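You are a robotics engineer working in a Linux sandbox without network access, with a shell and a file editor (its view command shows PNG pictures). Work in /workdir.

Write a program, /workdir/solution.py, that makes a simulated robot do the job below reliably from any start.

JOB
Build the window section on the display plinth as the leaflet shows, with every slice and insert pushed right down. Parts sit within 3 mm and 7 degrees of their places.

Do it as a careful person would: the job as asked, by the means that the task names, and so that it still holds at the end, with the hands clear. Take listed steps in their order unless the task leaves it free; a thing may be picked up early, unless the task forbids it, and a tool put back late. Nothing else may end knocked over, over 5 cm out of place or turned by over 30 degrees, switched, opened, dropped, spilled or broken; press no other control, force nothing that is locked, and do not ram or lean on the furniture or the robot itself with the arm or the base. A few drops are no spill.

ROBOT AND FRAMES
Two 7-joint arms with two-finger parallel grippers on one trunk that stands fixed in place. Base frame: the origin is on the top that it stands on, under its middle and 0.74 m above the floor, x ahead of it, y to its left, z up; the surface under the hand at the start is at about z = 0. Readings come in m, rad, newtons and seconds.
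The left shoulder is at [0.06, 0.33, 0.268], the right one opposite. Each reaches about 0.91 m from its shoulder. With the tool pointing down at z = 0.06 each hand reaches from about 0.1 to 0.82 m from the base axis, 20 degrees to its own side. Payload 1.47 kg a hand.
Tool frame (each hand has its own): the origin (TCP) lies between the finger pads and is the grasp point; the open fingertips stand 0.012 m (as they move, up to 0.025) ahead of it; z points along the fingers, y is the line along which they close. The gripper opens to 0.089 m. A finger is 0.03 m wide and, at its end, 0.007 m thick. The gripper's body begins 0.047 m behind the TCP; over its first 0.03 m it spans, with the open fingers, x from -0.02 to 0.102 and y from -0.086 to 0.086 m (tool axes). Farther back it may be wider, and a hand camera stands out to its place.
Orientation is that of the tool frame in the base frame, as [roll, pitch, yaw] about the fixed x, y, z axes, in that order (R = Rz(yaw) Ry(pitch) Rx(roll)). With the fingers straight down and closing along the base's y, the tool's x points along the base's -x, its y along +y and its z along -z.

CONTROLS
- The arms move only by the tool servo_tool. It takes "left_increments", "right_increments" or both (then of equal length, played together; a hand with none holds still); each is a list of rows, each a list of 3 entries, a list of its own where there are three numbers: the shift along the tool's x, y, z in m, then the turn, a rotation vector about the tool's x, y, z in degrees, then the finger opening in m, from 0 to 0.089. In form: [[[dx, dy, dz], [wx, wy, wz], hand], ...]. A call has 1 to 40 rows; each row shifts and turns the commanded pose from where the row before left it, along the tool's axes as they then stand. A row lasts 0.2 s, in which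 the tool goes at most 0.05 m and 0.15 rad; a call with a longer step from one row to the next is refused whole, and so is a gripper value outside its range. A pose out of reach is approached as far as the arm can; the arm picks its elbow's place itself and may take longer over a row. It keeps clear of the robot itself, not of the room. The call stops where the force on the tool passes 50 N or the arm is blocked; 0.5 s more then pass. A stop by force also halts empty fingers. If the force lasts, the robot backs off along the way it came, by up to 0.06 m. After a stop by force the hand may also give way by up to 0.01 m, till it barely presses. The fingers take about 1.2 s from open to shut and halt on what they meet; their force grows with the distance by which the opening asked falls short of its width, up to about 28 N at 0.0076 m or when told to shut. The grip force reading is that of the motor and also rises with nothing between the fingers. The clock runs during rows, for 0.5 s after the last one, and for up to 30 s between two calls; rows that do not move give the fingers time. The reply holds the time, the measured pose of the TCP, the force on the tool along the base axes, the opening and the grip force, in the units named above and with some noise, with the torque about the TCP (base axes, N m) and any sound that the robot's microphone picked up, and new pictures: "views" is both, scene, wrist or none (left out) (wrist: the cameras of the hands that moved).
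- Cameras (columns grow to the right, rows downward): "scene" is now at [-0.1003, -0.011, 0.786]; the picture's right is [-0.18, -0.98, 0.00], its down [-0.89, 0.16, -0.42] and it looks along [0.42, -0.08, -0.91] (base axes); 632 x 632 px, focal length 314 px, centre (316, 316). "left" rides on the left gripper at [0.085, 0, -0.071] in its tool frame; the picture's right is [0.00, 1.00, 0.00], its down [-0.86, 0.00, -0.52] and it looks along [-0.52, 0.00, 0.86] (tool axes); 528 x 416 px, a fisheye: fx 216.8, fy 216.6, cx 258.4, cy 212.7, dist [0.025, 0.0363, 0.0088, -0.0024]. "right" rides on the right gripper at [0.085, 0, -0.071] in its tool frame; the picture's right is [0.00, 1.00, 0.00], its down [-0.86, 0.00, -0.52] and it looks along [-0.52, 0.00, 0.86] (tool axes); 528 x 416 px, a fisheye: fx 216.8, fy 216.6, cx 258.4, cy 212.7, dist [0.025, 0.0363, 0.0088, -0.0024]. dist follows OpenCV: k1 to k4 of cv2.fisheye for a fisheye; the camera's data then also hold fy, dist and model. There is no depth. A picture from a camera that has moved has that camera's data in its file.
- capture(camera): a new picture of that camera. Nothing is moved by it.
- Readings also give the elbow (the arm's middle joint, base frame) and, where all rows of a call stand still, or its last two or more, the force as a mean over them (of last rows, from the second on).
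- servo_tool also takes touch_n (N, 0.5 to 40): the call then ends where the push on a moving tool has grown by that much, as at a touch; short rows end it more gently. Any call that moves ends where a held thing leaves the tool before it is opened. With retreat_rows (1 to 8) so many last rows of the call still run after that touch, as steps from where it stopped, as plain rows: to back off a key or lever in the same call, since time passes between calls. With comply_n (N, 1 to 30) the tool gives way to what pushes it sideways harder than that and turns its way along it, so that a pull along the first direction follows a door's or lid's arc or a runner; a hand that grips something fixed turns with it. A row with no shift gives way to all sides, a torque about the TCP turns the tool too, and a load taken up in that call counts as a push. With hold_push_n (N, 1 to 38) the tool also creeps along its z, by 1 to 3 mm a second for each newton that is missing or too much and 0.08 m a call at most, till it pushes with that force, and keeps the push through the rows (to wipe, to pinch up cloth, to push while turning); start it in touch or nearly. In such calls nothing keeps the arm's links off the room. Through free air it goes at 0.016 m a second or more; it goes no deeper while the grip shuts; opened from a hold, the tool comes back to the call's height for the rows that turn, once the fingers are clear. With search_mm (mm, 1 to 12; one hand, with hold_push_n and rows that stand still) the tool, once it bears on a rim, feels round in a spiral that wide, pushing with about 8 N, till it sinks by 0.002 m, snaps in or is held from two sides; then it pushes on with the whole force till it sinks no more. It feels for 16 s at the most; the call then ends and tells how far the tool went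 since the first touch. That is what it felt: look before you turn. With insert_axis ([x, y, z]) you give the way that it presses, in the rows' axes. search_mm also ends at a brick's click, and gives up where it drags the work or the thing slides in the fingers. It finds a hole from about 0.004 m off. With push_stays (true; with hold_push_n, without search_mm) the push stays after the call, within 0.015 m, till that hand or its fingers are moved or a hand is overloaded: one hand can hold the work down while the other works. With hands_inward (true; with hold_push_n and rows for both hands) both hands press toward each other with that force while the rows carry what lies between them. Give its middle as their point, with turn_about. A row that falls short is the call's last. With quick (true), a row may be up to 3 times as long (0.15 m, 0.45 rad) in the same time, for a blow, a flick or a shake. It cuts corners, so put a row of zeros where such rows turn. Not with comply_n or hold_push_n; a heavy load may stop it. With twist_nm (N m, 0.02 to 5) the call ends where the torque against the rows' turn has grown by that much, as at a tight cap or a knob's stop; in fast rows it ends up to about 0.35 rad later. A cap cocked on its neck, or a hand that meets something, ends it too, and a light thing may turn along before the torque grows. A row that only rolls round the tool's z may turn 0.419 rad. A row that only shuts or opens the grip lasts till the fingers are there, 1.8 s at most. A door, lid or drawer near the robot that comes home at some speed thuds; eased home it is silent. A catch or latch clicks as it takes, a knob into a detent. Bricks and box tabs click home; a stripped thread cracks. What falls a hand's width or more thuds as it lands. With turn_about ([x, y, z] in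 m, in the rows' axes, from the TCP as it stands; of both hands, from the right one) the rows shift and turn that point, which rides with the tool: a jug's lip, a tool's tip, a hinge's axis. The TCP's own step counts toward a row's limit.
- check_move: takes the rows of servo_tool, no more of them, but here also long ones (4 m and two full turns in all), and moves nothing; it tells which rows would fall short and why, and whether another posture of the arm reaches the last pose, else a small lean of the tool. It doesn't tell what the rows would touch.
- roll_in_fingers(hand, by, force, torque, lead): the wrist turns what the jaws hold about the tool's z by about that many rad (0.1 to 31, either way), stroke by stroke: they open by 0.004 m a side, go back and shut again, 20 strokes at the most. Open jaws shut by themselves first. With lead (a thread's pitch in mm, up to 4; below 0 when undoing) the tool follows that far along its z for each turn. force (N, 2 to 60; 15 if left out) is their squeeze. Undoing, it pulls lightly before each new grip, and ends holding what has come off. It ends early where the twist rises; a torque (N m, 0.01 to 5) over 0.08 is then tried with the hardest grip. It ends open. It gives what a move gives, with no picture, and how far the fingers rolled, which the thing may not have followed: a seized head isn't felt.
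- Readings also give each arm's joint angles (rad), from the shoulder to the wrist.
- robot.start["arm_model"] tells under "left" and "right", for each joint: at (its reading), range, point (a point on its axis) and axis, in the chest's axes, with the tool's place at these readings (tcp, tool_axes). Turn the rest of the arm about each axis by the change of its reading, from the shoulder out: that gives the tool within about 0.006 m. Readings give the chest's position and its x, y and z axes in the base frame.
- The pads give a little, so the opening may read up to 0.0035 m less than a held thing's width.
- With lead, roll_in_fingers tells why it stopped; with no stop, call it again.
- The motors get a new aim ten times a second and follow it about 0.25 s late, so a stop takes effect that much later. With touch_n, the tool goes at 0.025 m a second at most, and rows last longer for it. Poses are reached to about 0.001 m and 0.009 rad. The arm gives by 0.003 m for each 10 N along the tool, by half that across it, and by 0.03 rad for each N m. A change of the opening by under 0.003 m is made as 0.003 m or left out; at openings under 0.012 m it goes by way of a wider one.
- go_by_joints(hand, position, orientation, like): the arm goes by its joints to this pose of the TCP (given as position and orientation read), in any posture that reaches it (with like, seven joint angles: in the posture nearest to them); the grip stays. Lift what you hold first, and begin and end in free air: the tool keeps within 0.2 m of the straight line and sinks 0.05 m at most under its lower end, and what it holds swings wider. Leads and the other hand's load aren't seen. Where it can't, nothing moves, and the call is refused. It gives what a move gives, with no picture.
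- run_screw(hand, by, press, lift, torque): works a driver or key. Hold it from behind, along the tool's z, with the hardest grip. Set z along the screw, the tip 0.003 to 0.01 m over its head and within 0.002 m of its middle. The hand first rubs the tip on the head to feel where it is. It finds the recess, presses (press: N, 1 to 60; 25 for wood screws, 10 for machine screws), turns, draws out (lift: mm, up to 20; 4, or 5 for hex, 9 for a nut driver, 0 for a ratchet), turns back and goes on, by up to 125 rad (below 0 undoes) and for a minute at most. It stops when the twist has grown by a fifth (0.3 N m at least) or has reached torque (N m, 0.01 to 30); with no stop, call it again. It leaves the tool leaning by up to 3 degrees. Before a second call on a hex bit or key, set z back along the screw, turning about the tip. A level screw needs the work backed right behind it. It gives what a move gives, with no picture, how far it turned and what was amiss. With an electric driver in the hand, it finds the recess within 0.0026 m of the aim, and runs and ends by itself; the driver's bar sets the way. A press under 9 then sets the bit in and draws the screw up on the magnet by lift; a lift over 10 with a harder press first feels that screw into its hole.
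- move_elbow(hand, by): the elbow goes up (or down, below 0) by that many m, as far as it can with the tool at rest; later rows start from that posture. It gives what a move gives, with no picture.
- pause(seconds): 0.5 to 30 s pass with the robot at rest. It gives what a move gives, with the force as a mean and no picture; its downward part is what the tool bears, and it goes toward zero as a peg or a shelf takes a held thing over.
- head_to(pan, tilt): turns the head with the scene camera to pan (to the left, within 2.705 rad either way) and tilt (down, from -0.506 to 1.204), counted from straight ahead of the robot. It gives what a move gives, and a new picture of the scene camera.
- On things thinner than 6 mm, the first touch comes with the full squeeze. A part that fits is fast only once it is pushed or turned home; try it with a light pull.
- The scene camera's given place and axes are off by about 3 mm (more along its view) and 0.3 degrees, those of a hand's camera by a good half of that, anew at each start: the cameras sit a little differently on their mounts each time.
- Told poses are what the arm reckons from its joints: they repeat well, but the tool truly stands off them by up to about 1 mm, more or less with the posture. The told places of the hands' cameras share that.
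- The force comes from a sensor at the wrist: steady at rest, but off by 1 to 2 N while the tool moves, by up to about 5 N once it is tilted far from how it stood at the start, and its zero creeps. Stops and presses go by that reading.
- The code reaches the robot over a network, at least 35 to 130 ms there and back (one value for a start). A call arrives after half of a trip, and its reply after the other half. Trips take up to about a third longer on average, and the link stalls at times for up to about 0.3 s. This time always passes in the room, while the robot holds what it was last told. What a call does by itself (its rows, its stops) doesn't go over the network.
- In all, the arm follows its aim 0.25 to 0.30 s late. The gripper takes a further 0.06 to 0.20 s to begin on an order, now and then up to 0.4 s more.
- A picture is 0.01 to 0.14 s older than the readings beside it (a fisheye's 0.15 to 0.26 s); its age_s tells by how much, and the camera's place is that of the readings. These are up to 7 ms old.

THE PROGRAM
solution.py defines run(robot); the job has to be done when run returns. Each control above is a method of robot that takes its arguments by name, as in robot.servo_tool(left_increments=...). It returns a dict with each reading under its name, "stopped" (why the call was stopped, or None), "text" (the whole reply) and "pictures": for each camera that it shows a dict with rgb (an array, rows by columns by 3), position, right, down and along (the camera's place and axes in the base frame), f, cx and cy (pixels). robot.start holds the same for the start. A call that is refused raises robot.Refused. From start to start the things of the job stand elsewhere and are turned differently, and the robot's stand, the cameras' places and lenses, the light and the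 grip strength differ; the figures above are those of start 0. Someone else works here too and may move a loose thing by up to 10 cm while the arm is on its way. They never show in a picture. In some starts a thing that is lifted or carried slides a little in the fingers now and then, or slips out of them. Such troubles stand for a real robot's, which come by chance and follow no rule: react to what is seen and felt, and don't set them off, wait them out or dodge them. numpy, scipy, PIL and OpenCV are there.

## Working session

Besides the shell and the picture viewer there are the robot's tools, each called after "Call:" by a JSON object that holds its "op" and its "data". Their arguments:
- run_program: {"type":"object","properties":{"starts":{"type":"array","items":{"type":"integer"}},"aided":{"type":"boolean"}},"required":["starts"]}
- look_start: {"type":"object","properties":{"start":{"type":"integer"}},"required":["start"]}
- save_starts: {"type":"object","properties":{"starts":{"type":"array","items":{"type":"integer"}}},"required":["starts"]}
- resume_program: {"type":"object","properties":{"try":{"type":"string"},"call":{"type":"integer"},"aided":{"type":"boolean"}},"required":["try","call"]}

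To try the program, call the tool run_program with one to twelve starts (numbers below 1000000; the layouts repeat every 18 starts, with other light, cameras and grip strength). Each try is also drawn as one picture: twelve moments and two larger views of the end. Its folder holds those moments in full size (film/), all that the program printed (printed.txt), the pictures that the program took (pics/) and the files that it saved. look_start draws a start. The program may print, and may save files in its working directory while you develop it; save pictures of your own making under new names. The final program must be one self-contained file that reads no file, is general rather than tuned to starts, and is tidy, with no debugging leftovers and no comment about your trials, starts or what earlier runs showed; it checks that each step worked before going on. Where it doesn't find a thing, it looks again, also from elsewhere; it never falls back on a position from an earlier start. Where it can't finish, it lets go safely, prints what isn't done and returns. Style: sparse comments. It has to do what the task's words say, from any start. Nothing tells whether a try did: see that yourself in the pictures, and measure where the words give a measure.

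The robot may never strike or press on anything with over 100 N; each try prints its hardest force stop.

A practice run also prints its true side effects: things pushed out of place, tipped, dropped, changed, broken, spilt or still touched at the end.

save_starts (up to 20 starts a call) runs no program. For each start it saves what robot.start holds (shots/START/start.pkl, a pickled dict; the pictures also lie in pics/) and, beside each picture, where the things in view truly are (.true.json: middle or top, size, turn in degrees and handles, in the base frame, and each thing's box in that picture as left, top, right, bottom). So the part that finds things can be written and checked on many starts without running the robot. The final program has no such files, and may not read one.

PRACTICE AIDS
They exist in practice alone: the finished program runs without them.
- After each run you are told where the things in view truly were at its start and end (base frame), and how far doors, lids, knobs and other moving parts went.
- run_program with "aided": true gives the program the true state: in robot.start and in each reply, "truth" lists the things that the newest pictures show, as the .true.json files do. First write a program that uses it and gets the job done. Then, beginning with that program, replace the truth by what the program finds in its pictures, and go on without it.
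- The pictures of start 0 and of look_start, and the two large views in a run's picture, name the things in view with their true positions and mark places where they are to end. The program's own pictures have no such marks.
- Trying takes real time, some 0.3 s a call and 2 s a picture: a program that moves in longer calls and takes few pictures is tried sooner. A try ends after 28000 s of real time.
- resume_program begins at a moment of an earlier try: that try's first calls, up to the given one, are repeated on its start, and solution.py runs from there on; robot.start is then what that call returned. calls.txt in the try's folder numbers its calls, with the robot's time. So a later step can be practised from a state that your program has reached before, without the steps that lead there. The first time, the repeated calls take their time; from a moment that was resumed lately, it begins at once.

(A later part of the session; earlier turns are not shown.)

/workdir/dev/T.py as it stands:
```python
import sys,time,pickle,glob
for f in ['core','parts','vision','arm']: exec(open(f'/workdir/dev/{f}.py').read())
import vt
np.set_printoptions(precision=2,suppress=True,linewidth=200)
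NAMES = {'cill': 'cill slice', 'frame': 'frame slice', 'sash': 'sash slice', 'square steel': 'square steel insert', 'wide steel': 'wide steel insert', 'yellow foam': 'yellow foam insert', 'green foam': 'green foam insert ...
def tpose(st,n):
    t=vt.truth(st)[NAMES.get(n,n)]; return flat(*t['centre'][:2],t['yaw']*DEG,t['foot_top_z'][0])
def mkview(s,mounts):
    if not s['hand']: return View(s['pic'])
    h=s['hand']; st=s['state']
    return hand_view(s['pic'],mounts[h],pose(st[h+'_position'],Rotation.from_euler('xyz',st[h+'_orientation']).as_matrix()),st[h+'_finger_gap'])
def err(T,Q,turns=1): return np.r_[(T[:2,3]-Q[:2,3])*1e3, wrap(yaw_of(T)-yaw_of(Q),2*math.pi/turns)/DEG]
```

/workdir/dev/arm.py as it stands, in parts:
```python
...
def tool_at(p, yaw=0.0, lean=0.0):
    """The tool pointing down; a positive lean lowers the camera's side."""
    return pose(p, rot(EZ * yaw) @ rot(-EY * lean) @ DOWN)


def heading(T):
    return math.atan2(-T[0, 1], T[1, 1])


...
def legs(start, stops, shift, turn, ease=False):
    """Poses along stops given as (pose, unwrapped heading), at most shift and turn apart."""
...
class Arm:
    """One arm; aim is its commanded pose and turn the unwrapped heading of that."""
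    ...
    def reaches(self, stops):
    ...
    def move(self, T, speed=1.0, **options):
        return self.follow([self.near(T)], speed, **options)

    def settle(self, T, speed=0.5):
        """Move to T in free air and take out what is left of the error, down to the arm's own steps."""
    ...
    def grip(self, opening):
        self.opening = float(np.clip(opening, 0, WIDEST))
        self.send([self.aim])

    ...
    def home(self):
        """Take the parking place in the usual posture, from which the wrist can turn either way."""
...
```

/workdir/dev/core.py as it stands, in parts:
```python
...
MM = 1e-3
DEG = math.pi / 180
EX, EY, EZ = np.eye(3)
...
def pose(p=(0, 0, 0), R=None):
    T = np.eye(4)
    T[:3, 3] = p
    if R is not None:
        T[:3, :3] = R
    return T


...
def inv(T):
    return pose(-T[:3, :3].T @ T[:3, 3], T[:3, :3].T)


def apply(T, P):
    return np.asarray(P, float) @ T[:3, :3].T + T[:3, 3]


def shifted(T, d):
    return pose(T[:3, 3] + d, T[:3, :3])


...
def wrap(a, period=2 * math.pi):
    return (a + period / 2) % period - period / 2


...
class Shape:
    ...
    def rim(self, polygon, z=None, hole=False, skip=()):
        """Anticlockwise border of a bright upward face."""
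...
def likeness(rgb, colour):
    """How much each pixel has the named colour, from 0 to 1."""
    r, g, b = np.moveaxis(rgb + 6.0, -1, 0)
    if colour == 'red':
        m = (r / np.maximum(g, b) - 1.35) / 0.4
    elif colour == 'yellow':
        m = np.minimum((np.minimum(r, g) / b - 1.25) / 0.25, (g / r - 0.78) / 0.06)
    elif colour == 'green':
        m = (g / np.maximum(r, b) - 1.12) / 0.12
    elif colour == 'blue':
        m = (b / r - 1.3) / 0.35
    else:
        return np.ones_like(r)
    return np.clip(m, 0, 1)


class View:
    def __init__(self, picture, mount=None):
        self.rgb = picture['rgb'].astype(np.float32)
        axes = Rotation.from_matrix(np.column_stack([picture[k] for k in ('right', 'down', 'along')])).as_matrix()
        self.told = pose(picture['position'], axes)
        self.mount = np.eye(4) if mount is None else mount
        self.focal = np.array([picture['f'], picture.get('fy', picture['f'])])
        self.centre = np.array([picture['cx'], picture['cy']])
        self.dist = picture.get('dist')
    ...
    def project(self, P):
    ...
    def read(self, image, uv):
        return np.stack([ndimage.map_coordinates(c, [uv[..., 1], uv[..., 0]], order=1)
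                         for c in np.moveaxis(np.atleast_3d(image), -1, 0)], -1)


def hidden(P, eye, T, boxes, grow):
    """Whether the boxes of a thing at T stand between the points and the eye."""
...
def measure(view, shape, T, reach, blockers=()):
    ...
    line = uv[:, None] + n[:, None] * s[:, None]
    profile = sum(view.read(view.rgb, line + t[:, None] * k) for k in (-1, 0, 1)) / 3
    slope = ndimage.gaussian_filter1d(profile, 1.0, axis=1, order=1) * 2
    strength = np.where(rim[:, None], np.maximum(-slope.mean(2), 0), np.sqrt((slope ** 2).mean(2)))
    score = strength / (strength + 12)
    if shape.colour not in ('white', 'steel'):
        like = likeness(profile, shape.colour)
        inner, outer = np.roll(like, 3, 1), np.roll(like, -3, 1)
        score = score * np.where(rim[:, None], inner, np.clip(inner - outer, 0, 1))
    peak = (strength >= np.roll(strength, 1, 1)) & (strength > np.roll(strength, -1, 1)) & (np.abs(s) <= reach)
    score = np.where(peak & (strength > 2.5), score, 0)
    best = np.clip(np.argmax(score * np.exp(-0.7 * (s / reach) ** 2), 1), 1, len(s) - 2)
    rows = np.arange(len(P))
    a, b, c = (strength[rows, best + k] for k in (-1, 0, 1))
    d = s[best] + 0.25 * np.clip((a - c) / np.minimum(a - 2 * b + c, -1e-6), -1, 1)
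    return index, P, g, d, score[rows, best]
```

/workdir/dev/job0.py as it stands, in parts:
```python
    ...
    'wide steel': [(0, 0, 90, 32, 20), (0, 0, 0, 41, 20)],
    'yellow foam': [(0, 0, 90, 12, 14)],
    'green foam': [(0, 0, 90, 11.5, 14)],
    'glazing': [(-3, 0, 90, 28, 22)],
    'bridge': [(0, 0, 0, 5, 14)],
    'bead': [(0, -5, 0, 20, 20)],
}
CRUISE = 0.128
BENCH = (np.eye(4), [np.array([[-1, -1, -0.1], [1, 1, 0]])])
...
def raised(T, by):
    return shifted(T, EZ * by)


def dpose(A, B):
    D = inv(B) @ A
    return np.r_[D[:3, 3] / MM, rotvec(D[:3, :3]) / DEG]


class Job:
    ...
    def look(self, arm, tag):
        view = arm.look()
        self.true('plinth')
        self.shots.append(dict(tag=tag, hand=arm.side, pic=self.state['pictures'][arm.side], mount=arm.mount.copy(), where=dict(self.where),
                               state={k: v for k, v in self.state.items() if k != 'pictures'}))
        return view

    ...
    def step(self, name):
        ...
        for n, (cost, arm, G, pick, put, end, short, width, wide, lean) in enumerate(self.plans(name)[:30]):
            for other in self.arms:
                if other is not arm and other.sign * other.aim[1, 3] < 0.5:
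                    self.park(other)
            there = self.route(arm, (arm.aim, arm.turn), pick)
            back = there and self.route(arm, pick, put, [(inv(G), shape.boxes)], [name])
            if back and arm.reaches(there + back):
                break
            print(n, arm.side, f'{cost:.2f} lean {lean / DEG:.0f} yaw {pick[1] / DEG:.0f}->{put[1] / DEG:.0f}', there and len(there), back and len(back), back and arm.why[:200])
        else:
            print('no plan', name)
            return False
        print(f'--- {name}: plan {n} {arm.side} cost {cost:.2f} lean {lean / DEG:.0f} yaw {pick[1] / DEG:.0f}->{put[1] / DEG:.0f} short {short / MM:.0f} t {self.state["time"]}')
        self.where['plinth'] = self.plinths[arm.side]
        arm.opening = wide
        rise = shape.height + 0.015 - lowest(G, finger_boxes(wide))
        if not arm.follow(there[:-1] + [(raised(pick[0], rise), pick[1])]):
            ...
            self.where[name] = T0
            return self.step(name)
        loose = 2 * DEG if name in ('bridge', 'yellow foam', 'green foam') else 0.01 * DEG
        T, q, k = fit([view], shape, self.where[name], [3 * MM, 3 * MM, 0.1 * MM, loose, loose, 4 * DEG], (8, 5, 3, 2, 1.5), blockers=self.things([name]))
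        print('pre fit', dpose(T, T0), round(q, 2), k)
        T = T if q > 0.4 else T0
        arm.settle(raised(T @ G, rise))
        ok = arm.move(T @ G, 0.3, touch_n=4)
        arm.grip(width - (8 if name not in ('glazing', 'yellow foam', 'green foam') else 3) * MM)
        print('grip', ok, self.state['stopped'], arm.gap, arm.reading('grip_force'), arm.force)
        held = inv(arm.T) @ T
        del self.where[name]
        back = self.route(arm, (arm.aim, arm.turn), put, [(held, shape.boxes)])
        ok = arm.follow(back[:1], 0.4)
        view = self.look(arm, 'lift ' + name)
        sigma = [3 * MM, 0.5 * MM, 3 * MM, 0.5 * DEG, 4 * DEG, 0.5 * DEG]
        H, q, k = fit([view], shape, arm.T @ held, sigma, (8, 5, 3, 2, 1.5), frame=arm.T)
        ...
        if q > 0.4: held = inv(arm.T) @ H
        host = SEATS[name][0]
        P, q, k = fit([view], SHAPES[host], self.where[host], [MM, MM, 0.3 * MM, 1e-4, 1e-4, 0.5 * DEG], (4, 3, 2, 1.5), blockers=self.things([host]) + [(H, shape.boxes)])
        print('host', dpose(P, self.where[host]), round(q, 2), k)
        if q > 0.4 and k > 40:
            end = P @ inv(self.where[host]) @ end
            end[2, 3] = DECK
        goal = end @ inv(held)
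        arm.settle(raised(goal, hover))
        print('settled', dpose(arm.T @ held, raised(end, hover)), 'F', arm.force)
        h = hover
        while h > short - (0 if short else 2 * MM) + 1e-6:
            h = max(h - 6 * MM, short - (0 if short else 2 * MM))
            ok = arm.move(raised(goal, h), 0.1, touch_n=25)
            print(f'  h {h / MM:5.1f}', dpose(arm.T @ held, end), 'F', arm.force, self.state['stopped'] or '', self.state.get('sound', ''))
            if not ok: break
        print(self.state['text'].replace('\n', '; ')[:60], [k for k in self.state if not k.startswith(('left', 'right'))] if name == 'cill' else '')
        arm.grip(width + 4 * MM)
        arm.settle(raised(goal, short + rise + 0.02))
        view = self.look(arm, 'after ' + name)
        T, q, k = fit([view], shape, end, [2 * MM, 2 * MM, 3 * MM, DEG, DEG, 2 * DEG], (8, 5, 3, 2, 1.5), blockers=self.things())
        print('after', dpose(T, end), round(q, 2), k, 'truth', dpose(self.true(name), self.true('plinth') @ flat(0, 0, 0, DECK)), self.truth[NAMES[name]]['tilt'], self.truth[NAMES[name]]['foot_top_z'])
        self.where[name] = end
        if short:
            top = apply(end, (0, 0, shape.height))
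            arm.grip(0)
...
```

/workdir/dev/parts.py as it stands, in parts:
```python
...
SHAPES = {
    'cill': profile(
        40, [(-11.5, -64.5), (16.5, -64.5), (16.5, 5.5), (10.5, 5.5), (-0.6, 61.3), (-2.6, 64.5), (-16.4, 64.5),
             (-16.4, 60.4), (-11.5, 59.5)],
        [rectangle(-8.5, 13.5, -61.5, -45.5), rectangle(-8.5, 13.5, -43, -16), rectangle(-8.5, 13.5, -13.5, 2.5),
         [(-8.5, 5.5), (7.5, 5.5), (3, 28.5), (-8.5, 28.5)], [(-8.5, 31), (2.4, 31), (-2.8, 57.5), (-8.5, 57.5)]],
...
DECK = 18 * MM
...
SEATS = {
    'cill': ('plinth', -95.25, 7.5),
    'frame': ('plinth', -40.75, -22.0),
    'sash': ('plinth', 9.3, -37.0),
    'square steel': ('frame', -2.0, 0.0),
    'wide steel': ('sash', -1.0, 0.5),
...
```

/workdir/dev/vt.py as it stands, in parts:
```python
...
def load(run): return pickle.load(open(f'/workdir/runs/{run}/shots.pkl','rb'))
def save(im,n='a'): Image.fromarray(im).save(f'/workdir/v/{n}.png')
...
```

View /workdir/v/a.png

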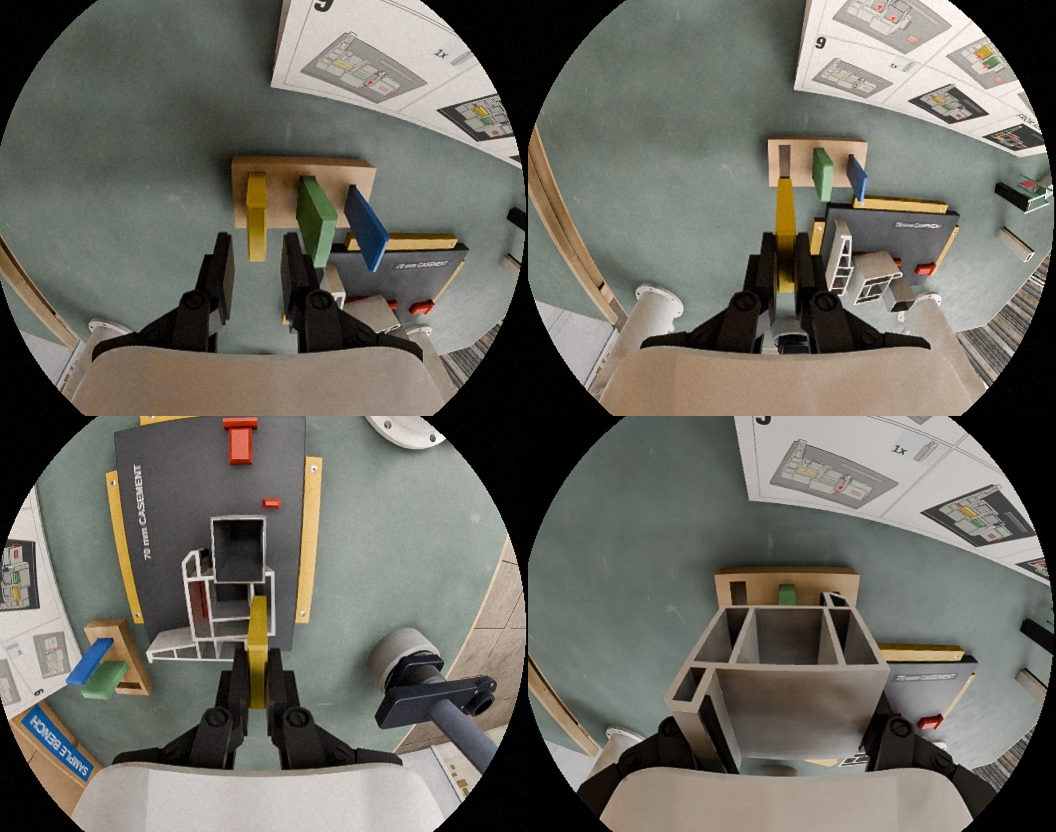

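```bash
cd /workdir/dev; cat > t2.py <<'EOF'
exec(open('T.py').read())
import vt
from PIL import Image, ImageDraw
im=Image.new('RGB',(1000,1000),'white'); dr=ImageDraw.Draw(im)
def plot(c,col):
    r,g,b=np.log(c+6)
    x,y=500+(r-g)*380,350-(b-g)*380
    dr.ellipse([x-2,y-2,x+2,y+2],fill=col)
for k in np.arange(-1.5,1.6,.25):
    dr.line([500+k*380,0,500+k*380,1000],fill=(220,220,220)); dr.text((500+k*380,0),f'{k}',fill='black')
    dr.line([0,350-k*380,1000,350-k*380],fill=(220,220,220)); dr.text((0,350-k*380),f'{k}',fill='black')
for run in sorted(glob.glob('../runs/00[67]_*'))+['../runs/013_start0']:
    st=int(run.split('start')[1]); S=pickle.load(open(run+'/shots.pkl','rb'))[:19]
    if st==29: continue
    mounts={'left':np.eye(4),'right':np.eye(4)}
    things=[(tpose(st,n),SHAPES[n].boxes) for n in SEATS]
    for s in S:
        if not s['hand']: continue
        v=mkview(s,mounts); eye=v.T[:3,3]
        H=tpose(st,'insert holder')
        items=[]
        for n,col in (('yellow foam','gold'),('green foam','green'),('bridge','blue')):
            T=tpose(st,n); b=SHAPES[n].boxes[0]; c=b.mean(0); c[2]=b[1,2]*0.7
            pts=[(0,0,b[1,2]+1e-3)] if n!='bridge' else []
            k=0 if n=='bridge' else 1
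            for sg in (0,1):
                p=c.copy(); p[k]=b[sg,k]+(sg-.5)*2e-3
                if abs((inv(T)@np.r_[eye,1])[k])>0.05: pts.append(p)
            items+=[(apply(T,p),col) for p in pts]
        items+=[(apply(H,p),'brown') for p in [(-.02,0,.023),(.02,0,.023),(0,-.032,.011),(0,.032,.011)] if p[2]>.02 or (inv(H)@np.r_[eye,1])[1]*p[1]>0.001]
        items+=[(apply(H,p),'gray') for p in [(-.08,0,0),(.08,0,0),(0,.045,0)]]
        for p,col in items:
            if np.linalg.norm(p-eye)>0.35 or any(hidden(p[None],eye,T,b,0)[0] for T,b in things+v.blockers): continue
            uv=v.project(p[None])
            if v.read(v.valid,uv)[0,0]<1: continue
            plot(v.read(cv2.blur(v.rgb,(2,2)),uv)[0],col)
im.save('/workdir/v/a.png')
EOF
python t2.py
```

```text
(no output)
```

View /workdir/v/a.png

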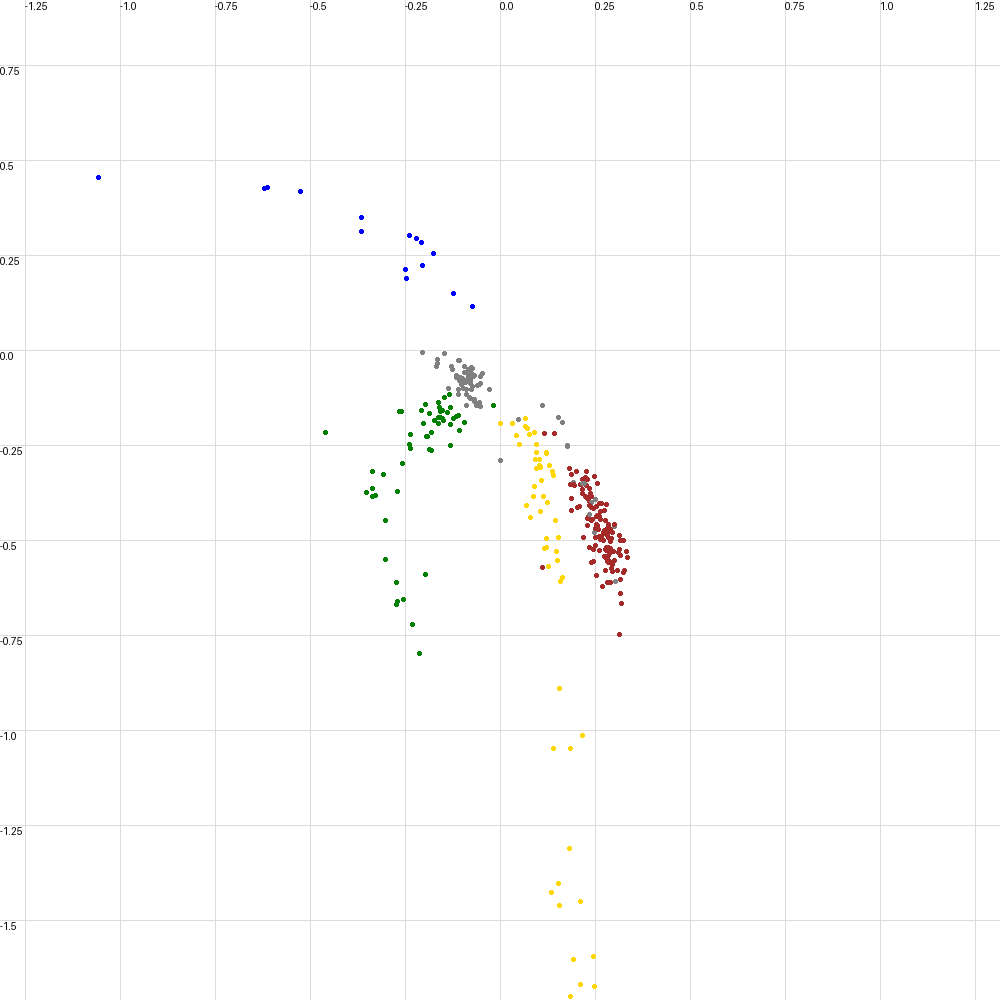

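```bash
cd /workdir/dev; python - <<'EOF'
s=open('core.py').read()
a=s.index("    r, g, b = np.moveaxis(rgb + 6.0"); b=s.index("class View")
s=s[:a]+'''    r, g, b = np.moveaxis(np.log(rgb + 6.0), -1, 0)
    r, b = r - g, b - g
    if colour == 'red':
        m = (r - np.maximum(b, 0) - 0.3) / 0.26
    elif colour == 'yellow':
        m = np.minimum((-b - 1.6 * r - 0.25) / 0.3, (r + 0.08) / 0.08)
    elif colour == 'green':
        m = (-np.maximum(r, b) - 0.14) / 0.08
    else:
        m = (b - r - 0.3) / 0.3
    return np.clip(m, 0, 1)


'''+s[b:]
s=s.replace("""        score = score * np.where(rim[:, None], inner, np.clip(inner - outer, 0, 1))
""","""        plain = 0.0 if shape.colour == 'red' else 0.55
        score = score * (plain + (1 - plain) * np.where(rim[:, None], inner, np.clip(inner - outer, -1, 1)))
""")
open('core.py','w').write(s)
s=open('job0.py').read()
s=s.replace("""    'yellow foam': [(0, 0, 90, 12, 14)],
    'green foam': [(0, 0, 90, 11.5, 14)],""","""    'yellow foam': [(0, -7, 0, 47, 17)],
    'green foam': [(0, -7, 0, 41, 18)],""").replace("'bridge': [(0, 0, 0, 5, 14)]","'bridge': [(0, 0, 90, 28, 16)]")
s=s.replace("CRUISE = 0.128","""ENTRY = {'frame': [(3, 0, 14), (0, 0, 14)], 'sash': [(0, -3, 14), (0, 0, 14)], 'bead': [(2.5, -2.5, 14), (0, 0, 14)],
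         'glazing': [(-1.5, -2.5, 15), (-1.5, 0, 15), (-1.5, 0, 5), (0.3, 0, 5)]}
CRUISE = 0.128""")
a=s.index("        arm.settle(raised(goal, hover))"); b=s.index("        arm.grip(width + 4 * MM)")
s=s[:a]+'''        entry = [np.array(p) * MM for p in ENTRY.get(name, [])] or [np.array([0, 0, hover])]
        def at(p): return shifted(goal, self.where['plinth'][:3, :3] @ p)
        p = np.r_[entry[0][:2], hover]
        arm.settle(at(p))
        print('settled', dpose(arm.T @ held, raised(end, hover)), 'F', arm.force)
        for target in entry + [np.r_[entry[-1][:2], short or -3 * MM]]:
            n = math.ceil(np.linalg.norm(target - p) / (8 * MM))
            for q in np.linspace(p, target, n + 1)[1:]:
                ok = arm.move(at(q), 0.1, touch_n=12)
                print(f'  h {q / MM}', dpose(arm.T @ held, end), 'F', arm.force, self.state['stopped'] or '')
                if not ok: break
            p = target
            if not ok: break
        if (arm.T @ held)[2, 3] - DECK > short + 2 * MM:
            print('STUCK'); self.look(arm, 'stuck')
            return False
'''+s[b:]
s=s.replace("(8 if name not in ('glazing', 'yellow foam', 'green foam') else 3)","(8 if name not in ('glazing',) else 3)")
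s=s.replace("            print(n, arm.side, f'{cost:.2f} lean","            0 and print(n, arm.side, f'{cost:.2f} lean")
open('job0.py','w').write(s)
EOF
cat core.py parts.py vision.py arm.py job0.py > ../solution.py
```

```text
(no output)
```

Call:
{"op": "run_program", "data": {"starts": [0], "aided": true}}

```text
start 0: the program ran to its end; ended at 158 s after 125 calls; force stops 0; side effects: none; picture: runs/014_start0/film.png
truly, at the start (base frame, m): cill slice middle [0.3, 0.052, 0.02], turned -63.0 degrees; frame slice middle [0.193, -0.376, 0.025], turned 104.0 degrees; sash slice middle [0.066, 0.163, 0.03], turned -20.0 degrees; bead slice middle [0.306, -0.45, 0.045], turned -81.0 degrees; glazing slice middle [0.381, -0.364, 0.038], turned -142.0 degrees; square steel insert middle [0.401, -0.465, 0.037], turned 31.0 degrees; wide steel insert middle [0.353, 0.256, 0.042], turned -18.0 degrees; yellow foam insert middle [0.416, -0.071, 0.04], turned 3.0 degrees; green foam insert middle [0.418, -0.113, 0.045], turned 3.0 degrees; blue glazing bridge middle [0.421, -0.153, 0.052], turned -87.0 degrees; display plinth middle [0.26, -0.15, 0.016], turned -90.0 degrees; insert holder middle [0.418, -0.113, 0.011], turned -87.0 degrees; leaflet middle [0.584, -0.181, 0.133], turned -94.0 degrees
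truly, at the end (base frame, m): cill slice middle [0.268, -0.054, 0.038], turned -90.0 degrees; frame slice middle [0.238, -0.109, 0.043], turned -90.0 degrees; sash slice middle [0.008, 0.183, 0.03], turned -18.0 degrees; bead slice middle [0.306, -0.45, 0.045], turned -81.0 degrees; glazing slice middle [0.381, -0.364, 0.038], turned -142.0 degrees; square steel insert middle [0.401, -0.465, 0.037], turned 31.0 degrees; wide steel insert middle [0.353, 0.256, 0.042], turned -18.0 degrees; yellow foam insert middle [0.416, -0.071, 0.04], turned 3.0 degrees; green foam insert middle [0.418, -0.113, 0.045], turned 3.0 degrees; blue glazing bridge middle [0.421, -0.153, 0.052], turned -87.0 degrees
left 5 [-1.28 -0.91 -0.    0.    0.02 -0.35] [ 0.21  1.4  -0.41]
right 5 [-0.39 -0.21  0.    0.    0.02 -0.13] [ 0.42 -0.57  1.47]
--- cill: plan 0 left cost 0.03 lean 0 yaw 207->180 short 0 t 58.6
pre fit [-1.46 -0.77  0.14 -0.   -0.   -0.55] 0.87 503
grip True None 0.0281 27.1 [0.1 0.3 0.1]
lift True None held [-0.14 -0.55 -0.51 -0.2   0.02  0.16] 0.83 478 vs truth [-1.09 -1.32  0.75  0.02 -0.08  0.28] 0.0281
hover True None held [0.12 0.51 0.02 0.01 0.13 0.07] 0.83 459 vs truth [-1.13 -0.82  0.71 -0.09  0.05 -0.43] 0.0281
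host [ 0.69 -0.28  0.66 -0.   -0.    0.12] 0.8 412
settled [-0.42  0.3   0.18 -0.09  0.05 -0.2 ] F [ 0.4  0.1 -0.7]
  h [0.   0.   9.02] [-0.12  0.6   9.21 -0.09  0.05 -0.2 ] F [ 0.   0.4 -0.5] 
  h [0.   0.   3.01] [-0.12  0.4   3.21 -0.09  0.05 -0.2 ] F [ 0.   0.3 -0.5] 
  h [ 0.  0. -3.] [ 0.36  0.49  0.83  0.03 -0.07 -0.2 ] F [-1.6  3.4  7.4] 
after [ 0.17  0.28  0.39 -0.1  -0.12 -0.2 ] 0.82 505 truth [-95.   8.  -0.   0.   0.   0.] 0 [0.018, 0.058]
--- frame: plan 3 right cost 0.94 lean 15 yaw -256->-90 short 0 t 91.3
pre fit [-0.76  0.78 -0.09 -0.   -0.    0.09] 0.91 593
grip True None 0.0698 27.4 [-0.6 -0.2  1.1]
lift True None held [-0.43  0.6   0.03  0.02 -0.1   0.01] 0.86 571 vs truth [-0.45  0.17  0.21 -0.02 -0.1   0.08] 0.0698
hover True None held [ 0.01 -0.81  0.28  0.04  0.14  0.03] 0.87 570 vs truth [ 0.53 -0.07  0.23  0.12 -0.08  0.18] 0.0698
host [0. 0. 0. 0. 0. 0.] 0.0 0
settled [ 3.48  0.29  0.26  0.   -0.19 -0.02] F [-0.3 -0.3 -0.9]
  h [ 3.   0.  39.6] [ 3.18  0.29 39.56  0.   -0.19 -0.02] F [-0.5 -0.2 -0.3] 
  h [ 3.   0.  33.2] [ 3.48  0.49 33.06  0.   -0.19 -0.02] F [-0.3 -0.3 -0.7] 
  h [ 3.   0.  26.8] [ 3.38  0.69 26.46  0.   -0.19 -0.02] F [-0.2 -0.2 -0.2] 
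  h [ 3.   0.  20.4] [ 3.58  0.59 20.36  0.   -0.19 -0.02] F [ 0.1 -0.5 -0.3] 
  h [ 3.  0. 14.] [ 3.58  0.39 13.76  0.   -0.19 -0.02] F [ 0.  -0.3 -0.6] 
  h [ 0.  0. 14.] [ 0.39  0.27 13.74  0.   -0.08 -0.02] F [-0.1 -0.4 -0.4] 
  h [0.   0.   8.33] [ 0.58  0.48  8.36  0.   -0.19 -0.02] F [ 0.  -0.4 -0.6] 
  h [0.   0.   2.67] [ 0.78  0.28  3.06  0.   -0.19 -0.02] F [ 0.1  0.  -0.5] 
  h [ 0.  0. -3.] [ 0.58  0.75 -0.26  0.   -0.08 -0.13] F [ 0.2 -1.   4. ] 
after [ 0.67  0.67 -0.28  0.03 -0.08  0.08] 0.92 497 truth [-41. -22.  -0.   0.   0.   0.] 0 [0.018, 0.068]
--- sash: plan 2 right cost 0.71 lean 0 yaw -20->-90 short 0 t 138.3
MOVED [-61.34  -1.04   0.     0.     0.     2.  ]
no plan sash
```

```bash
cd /workdir/dev; cat > ex7.py <<'EOF'
import pickle
def run(robot):
    state = dict(robot.start)
    arms = [Arm(robot, s, state) for s in ('left', 'right')]
    for a in arms:
        if a.aim[2, 3] < 0.36: a.move(shifted(a.aim, EZ * (0.36 - a.aim[2, 3])))
        a.home()
    rng = np.random.default_rng(int(abs(robot.start['left_position'][0]) * 1e4))
    out = []
    a = arms[0]
    while len(out) < 1100:
        x, y = rng.uniform(-0.06, 0.3), rng.uniform(-0.3, 0.58)
        if np.hypot(x - 0.06, abs(y) - 0.33) < 0.09 or np.hypot(x, y) < 0.085: continue
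        lean = rng.choice([0, -15, -30, -45, -60, 15, 30]) * DEG
        T = tool_at((x, y, 0.06), rng.uniform(0, 2 * math.pi), lean)
        W = T[:3, 3] - 0.247 * T[:3, 2]
        if W[0] < -0.1 or np.hypot(W[0] - 0.06, W[1] - 0.33) < 0.12: continue
        middle = 2.85 + 0.7 * math.atan2(W[1] - 0.33, W[0] - 0.06)
        h = middle + wrap(heading(T) - middle)
        up = shifted(T, EZ * 0.125)
        via = pose((0.30, y, 0.2), T[:3, :3])
        ok = a.reaches([(via, h), (up, h), (T, h)])
        out.append(dict(T=T, lean=lean, h=h, middle=middle, ok=ok, why=a.why, n=len(legs((a.aim, a.turn), [(via, h)], 0.12, 0.6))))
    pickle.dump(out, open('reach.pkl', 'wb'))
    print(sum(o['ok'] for o in out), state['time'], robot.pause(seconds=0.5)['time'])
EOF
cat core.py parts.py vision.py arm.py ex7.py > ../solution.py
```

```text
(no output)
```

Call:
{"op": "run_program", "data": {"starts": [0], "aided": true}}

```text
start 0: the program ran to its end; ended at 77 s after 1105 calls; force stops 0; side effects: none; picture: runs/015_start0/film.png
truly, at the start (base frame, m): cill slice middle [0.3, 0.052, 0.02], turned -63.0 degrees; frame slice middle [0.193, -0.376, 0.025], turned 104.0 degrees; sash slice middle [0.066, 0.163, 0.03], turned -20.0 degrees; bead slice middle [0.306, -0.45, 0.045], turned -81.0 degrees; glazing slice middle [0.381, -0.364, 0.038], turned -142.0 degrees; square steel insert middle [0.401, -0.465, 0.037], turned 31.0 degrees; wide steel insert middle [0.353, 0.256, 0.042], turned -18.0 degrees; yellow foam insert middle [0.416, -0.071, 0.04], turned 3.0 degrees; green foam insert middle [0.418, -0.113, 0.045], turned 3.0 degrees; blue glazing bridge middle [0.421, -0.153, 0.052], turned -87.0 degrees; display plinth middle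 [0.26, -0.15, 0.016], turned -90.0 degrees; insert holder middle [0.418, -0.113, 0.011], turned -87.0 degrees; leaflet middle [0.584, -0.181, 0.133], turned -94.0 degrees
truly, at the end (base frame, m): cill slice middle [0.3, 0.052, 0.02], turned -63.0 degrees; frame slice middle [0.193, -0.376, 0.025], turned 104.0 degrees; sash slice middle [0.066, 0.163, 0.03], turned -20.0 degrees; bead slice middle [0.306, -0.45, 0.045], turned -81.0 degrees; glazing slice middle [0.381, -0.364, 0.038], turned -142.0 degrees; square steel insert middle [0.401, -0.465, 0.037], turned 31.0 degrees; wide steel insert middle [0.353, 0.256, 0.042], turned -18.0 degrees; yellow foam insert middle [0.416, -0.071, 0.04], turned 3.0 degrees; green foam insert middle [0.418, -0.113, 0.045], turned 3.0 degrees; blue glazing bridge middle [0.421, -0.153, 0.052], turned -87.0 degrees
689 5.8 77.2
```

```bash
cd /workdir/dev; cat > t3.py <<'EOF'
exec(open('T.py').read())
import re
from PIL import Image, ImageDraw
R=pickle.load(open('../runs/015_start0/reach.pkl','rb'))
im=Image.new('RGB',(1300,760),'white'); dr=ImageDraw.Draw(im)
px=lambda p:(720-p[1]*900, 600-p[0]*900)
for c,r in(((0,0),.05),((.06,.33),.063),((.06,-.33),.063),((.06,.33),.2),((.06,.33),.25)):
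    x,y=px(c); dr.ellipse([x-r*900,y-r*900,x+r*900,y+r*900],outline='gray')
from collections import Counter
C=Counter()
for o in R:
    T=o['T']; W=T[:3,3]-0.247*T[:3,2]
    col='green'
    if not o['ok']:
        m=re.search(r'\(row (\d+): ([^;]*);',o['why']); why=m.group(2); row=int(m.group(1))
        C[why[:30],row<=o['n']]+=1
        col='red' if 'body' in why else 'magenta' if 'other arm' in why else 'orange' if 'stretch' in why else 'black' if '7' in why else 'blue'
        if row<=o['n']: col='cyan'
        x,y=px(W); x2,y2=px(T[:3,3]); dr.line([x,y,x2,y2],fill=col)
    x,y=px(W); dr.ellipse([x-3,y-3,x+3,y+3],fill=col)
im.save('/workdir/v/a.png')
for k,v in C.most_common(): print(k,v)
EOF
python t3.py
```

```text
("the arm would meet the robot's", False) 186
('the arm would meet the other a', False) 126
('the arm is stretched', True) 36
('joint 2, 4 at its end (1 is at', False) 32
('joint 4 at its end (1 is at th', False) 11
('joint 2, 4 at its end (1 is at', True) 5
("the arm would meet the robot's", True) 4
('joint 4, 7 at its end (1 is at', False) 3
('the arm would meet the other a', True) 3
('joint 1, 4 at its end (1 is at', False) 2
('joint 4 at its end (1 is at th', True) 1
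('joint 1, 2, 4 at its end (1 is', False) 1
('joint 1 at its end (1 is at th', False) 1
```

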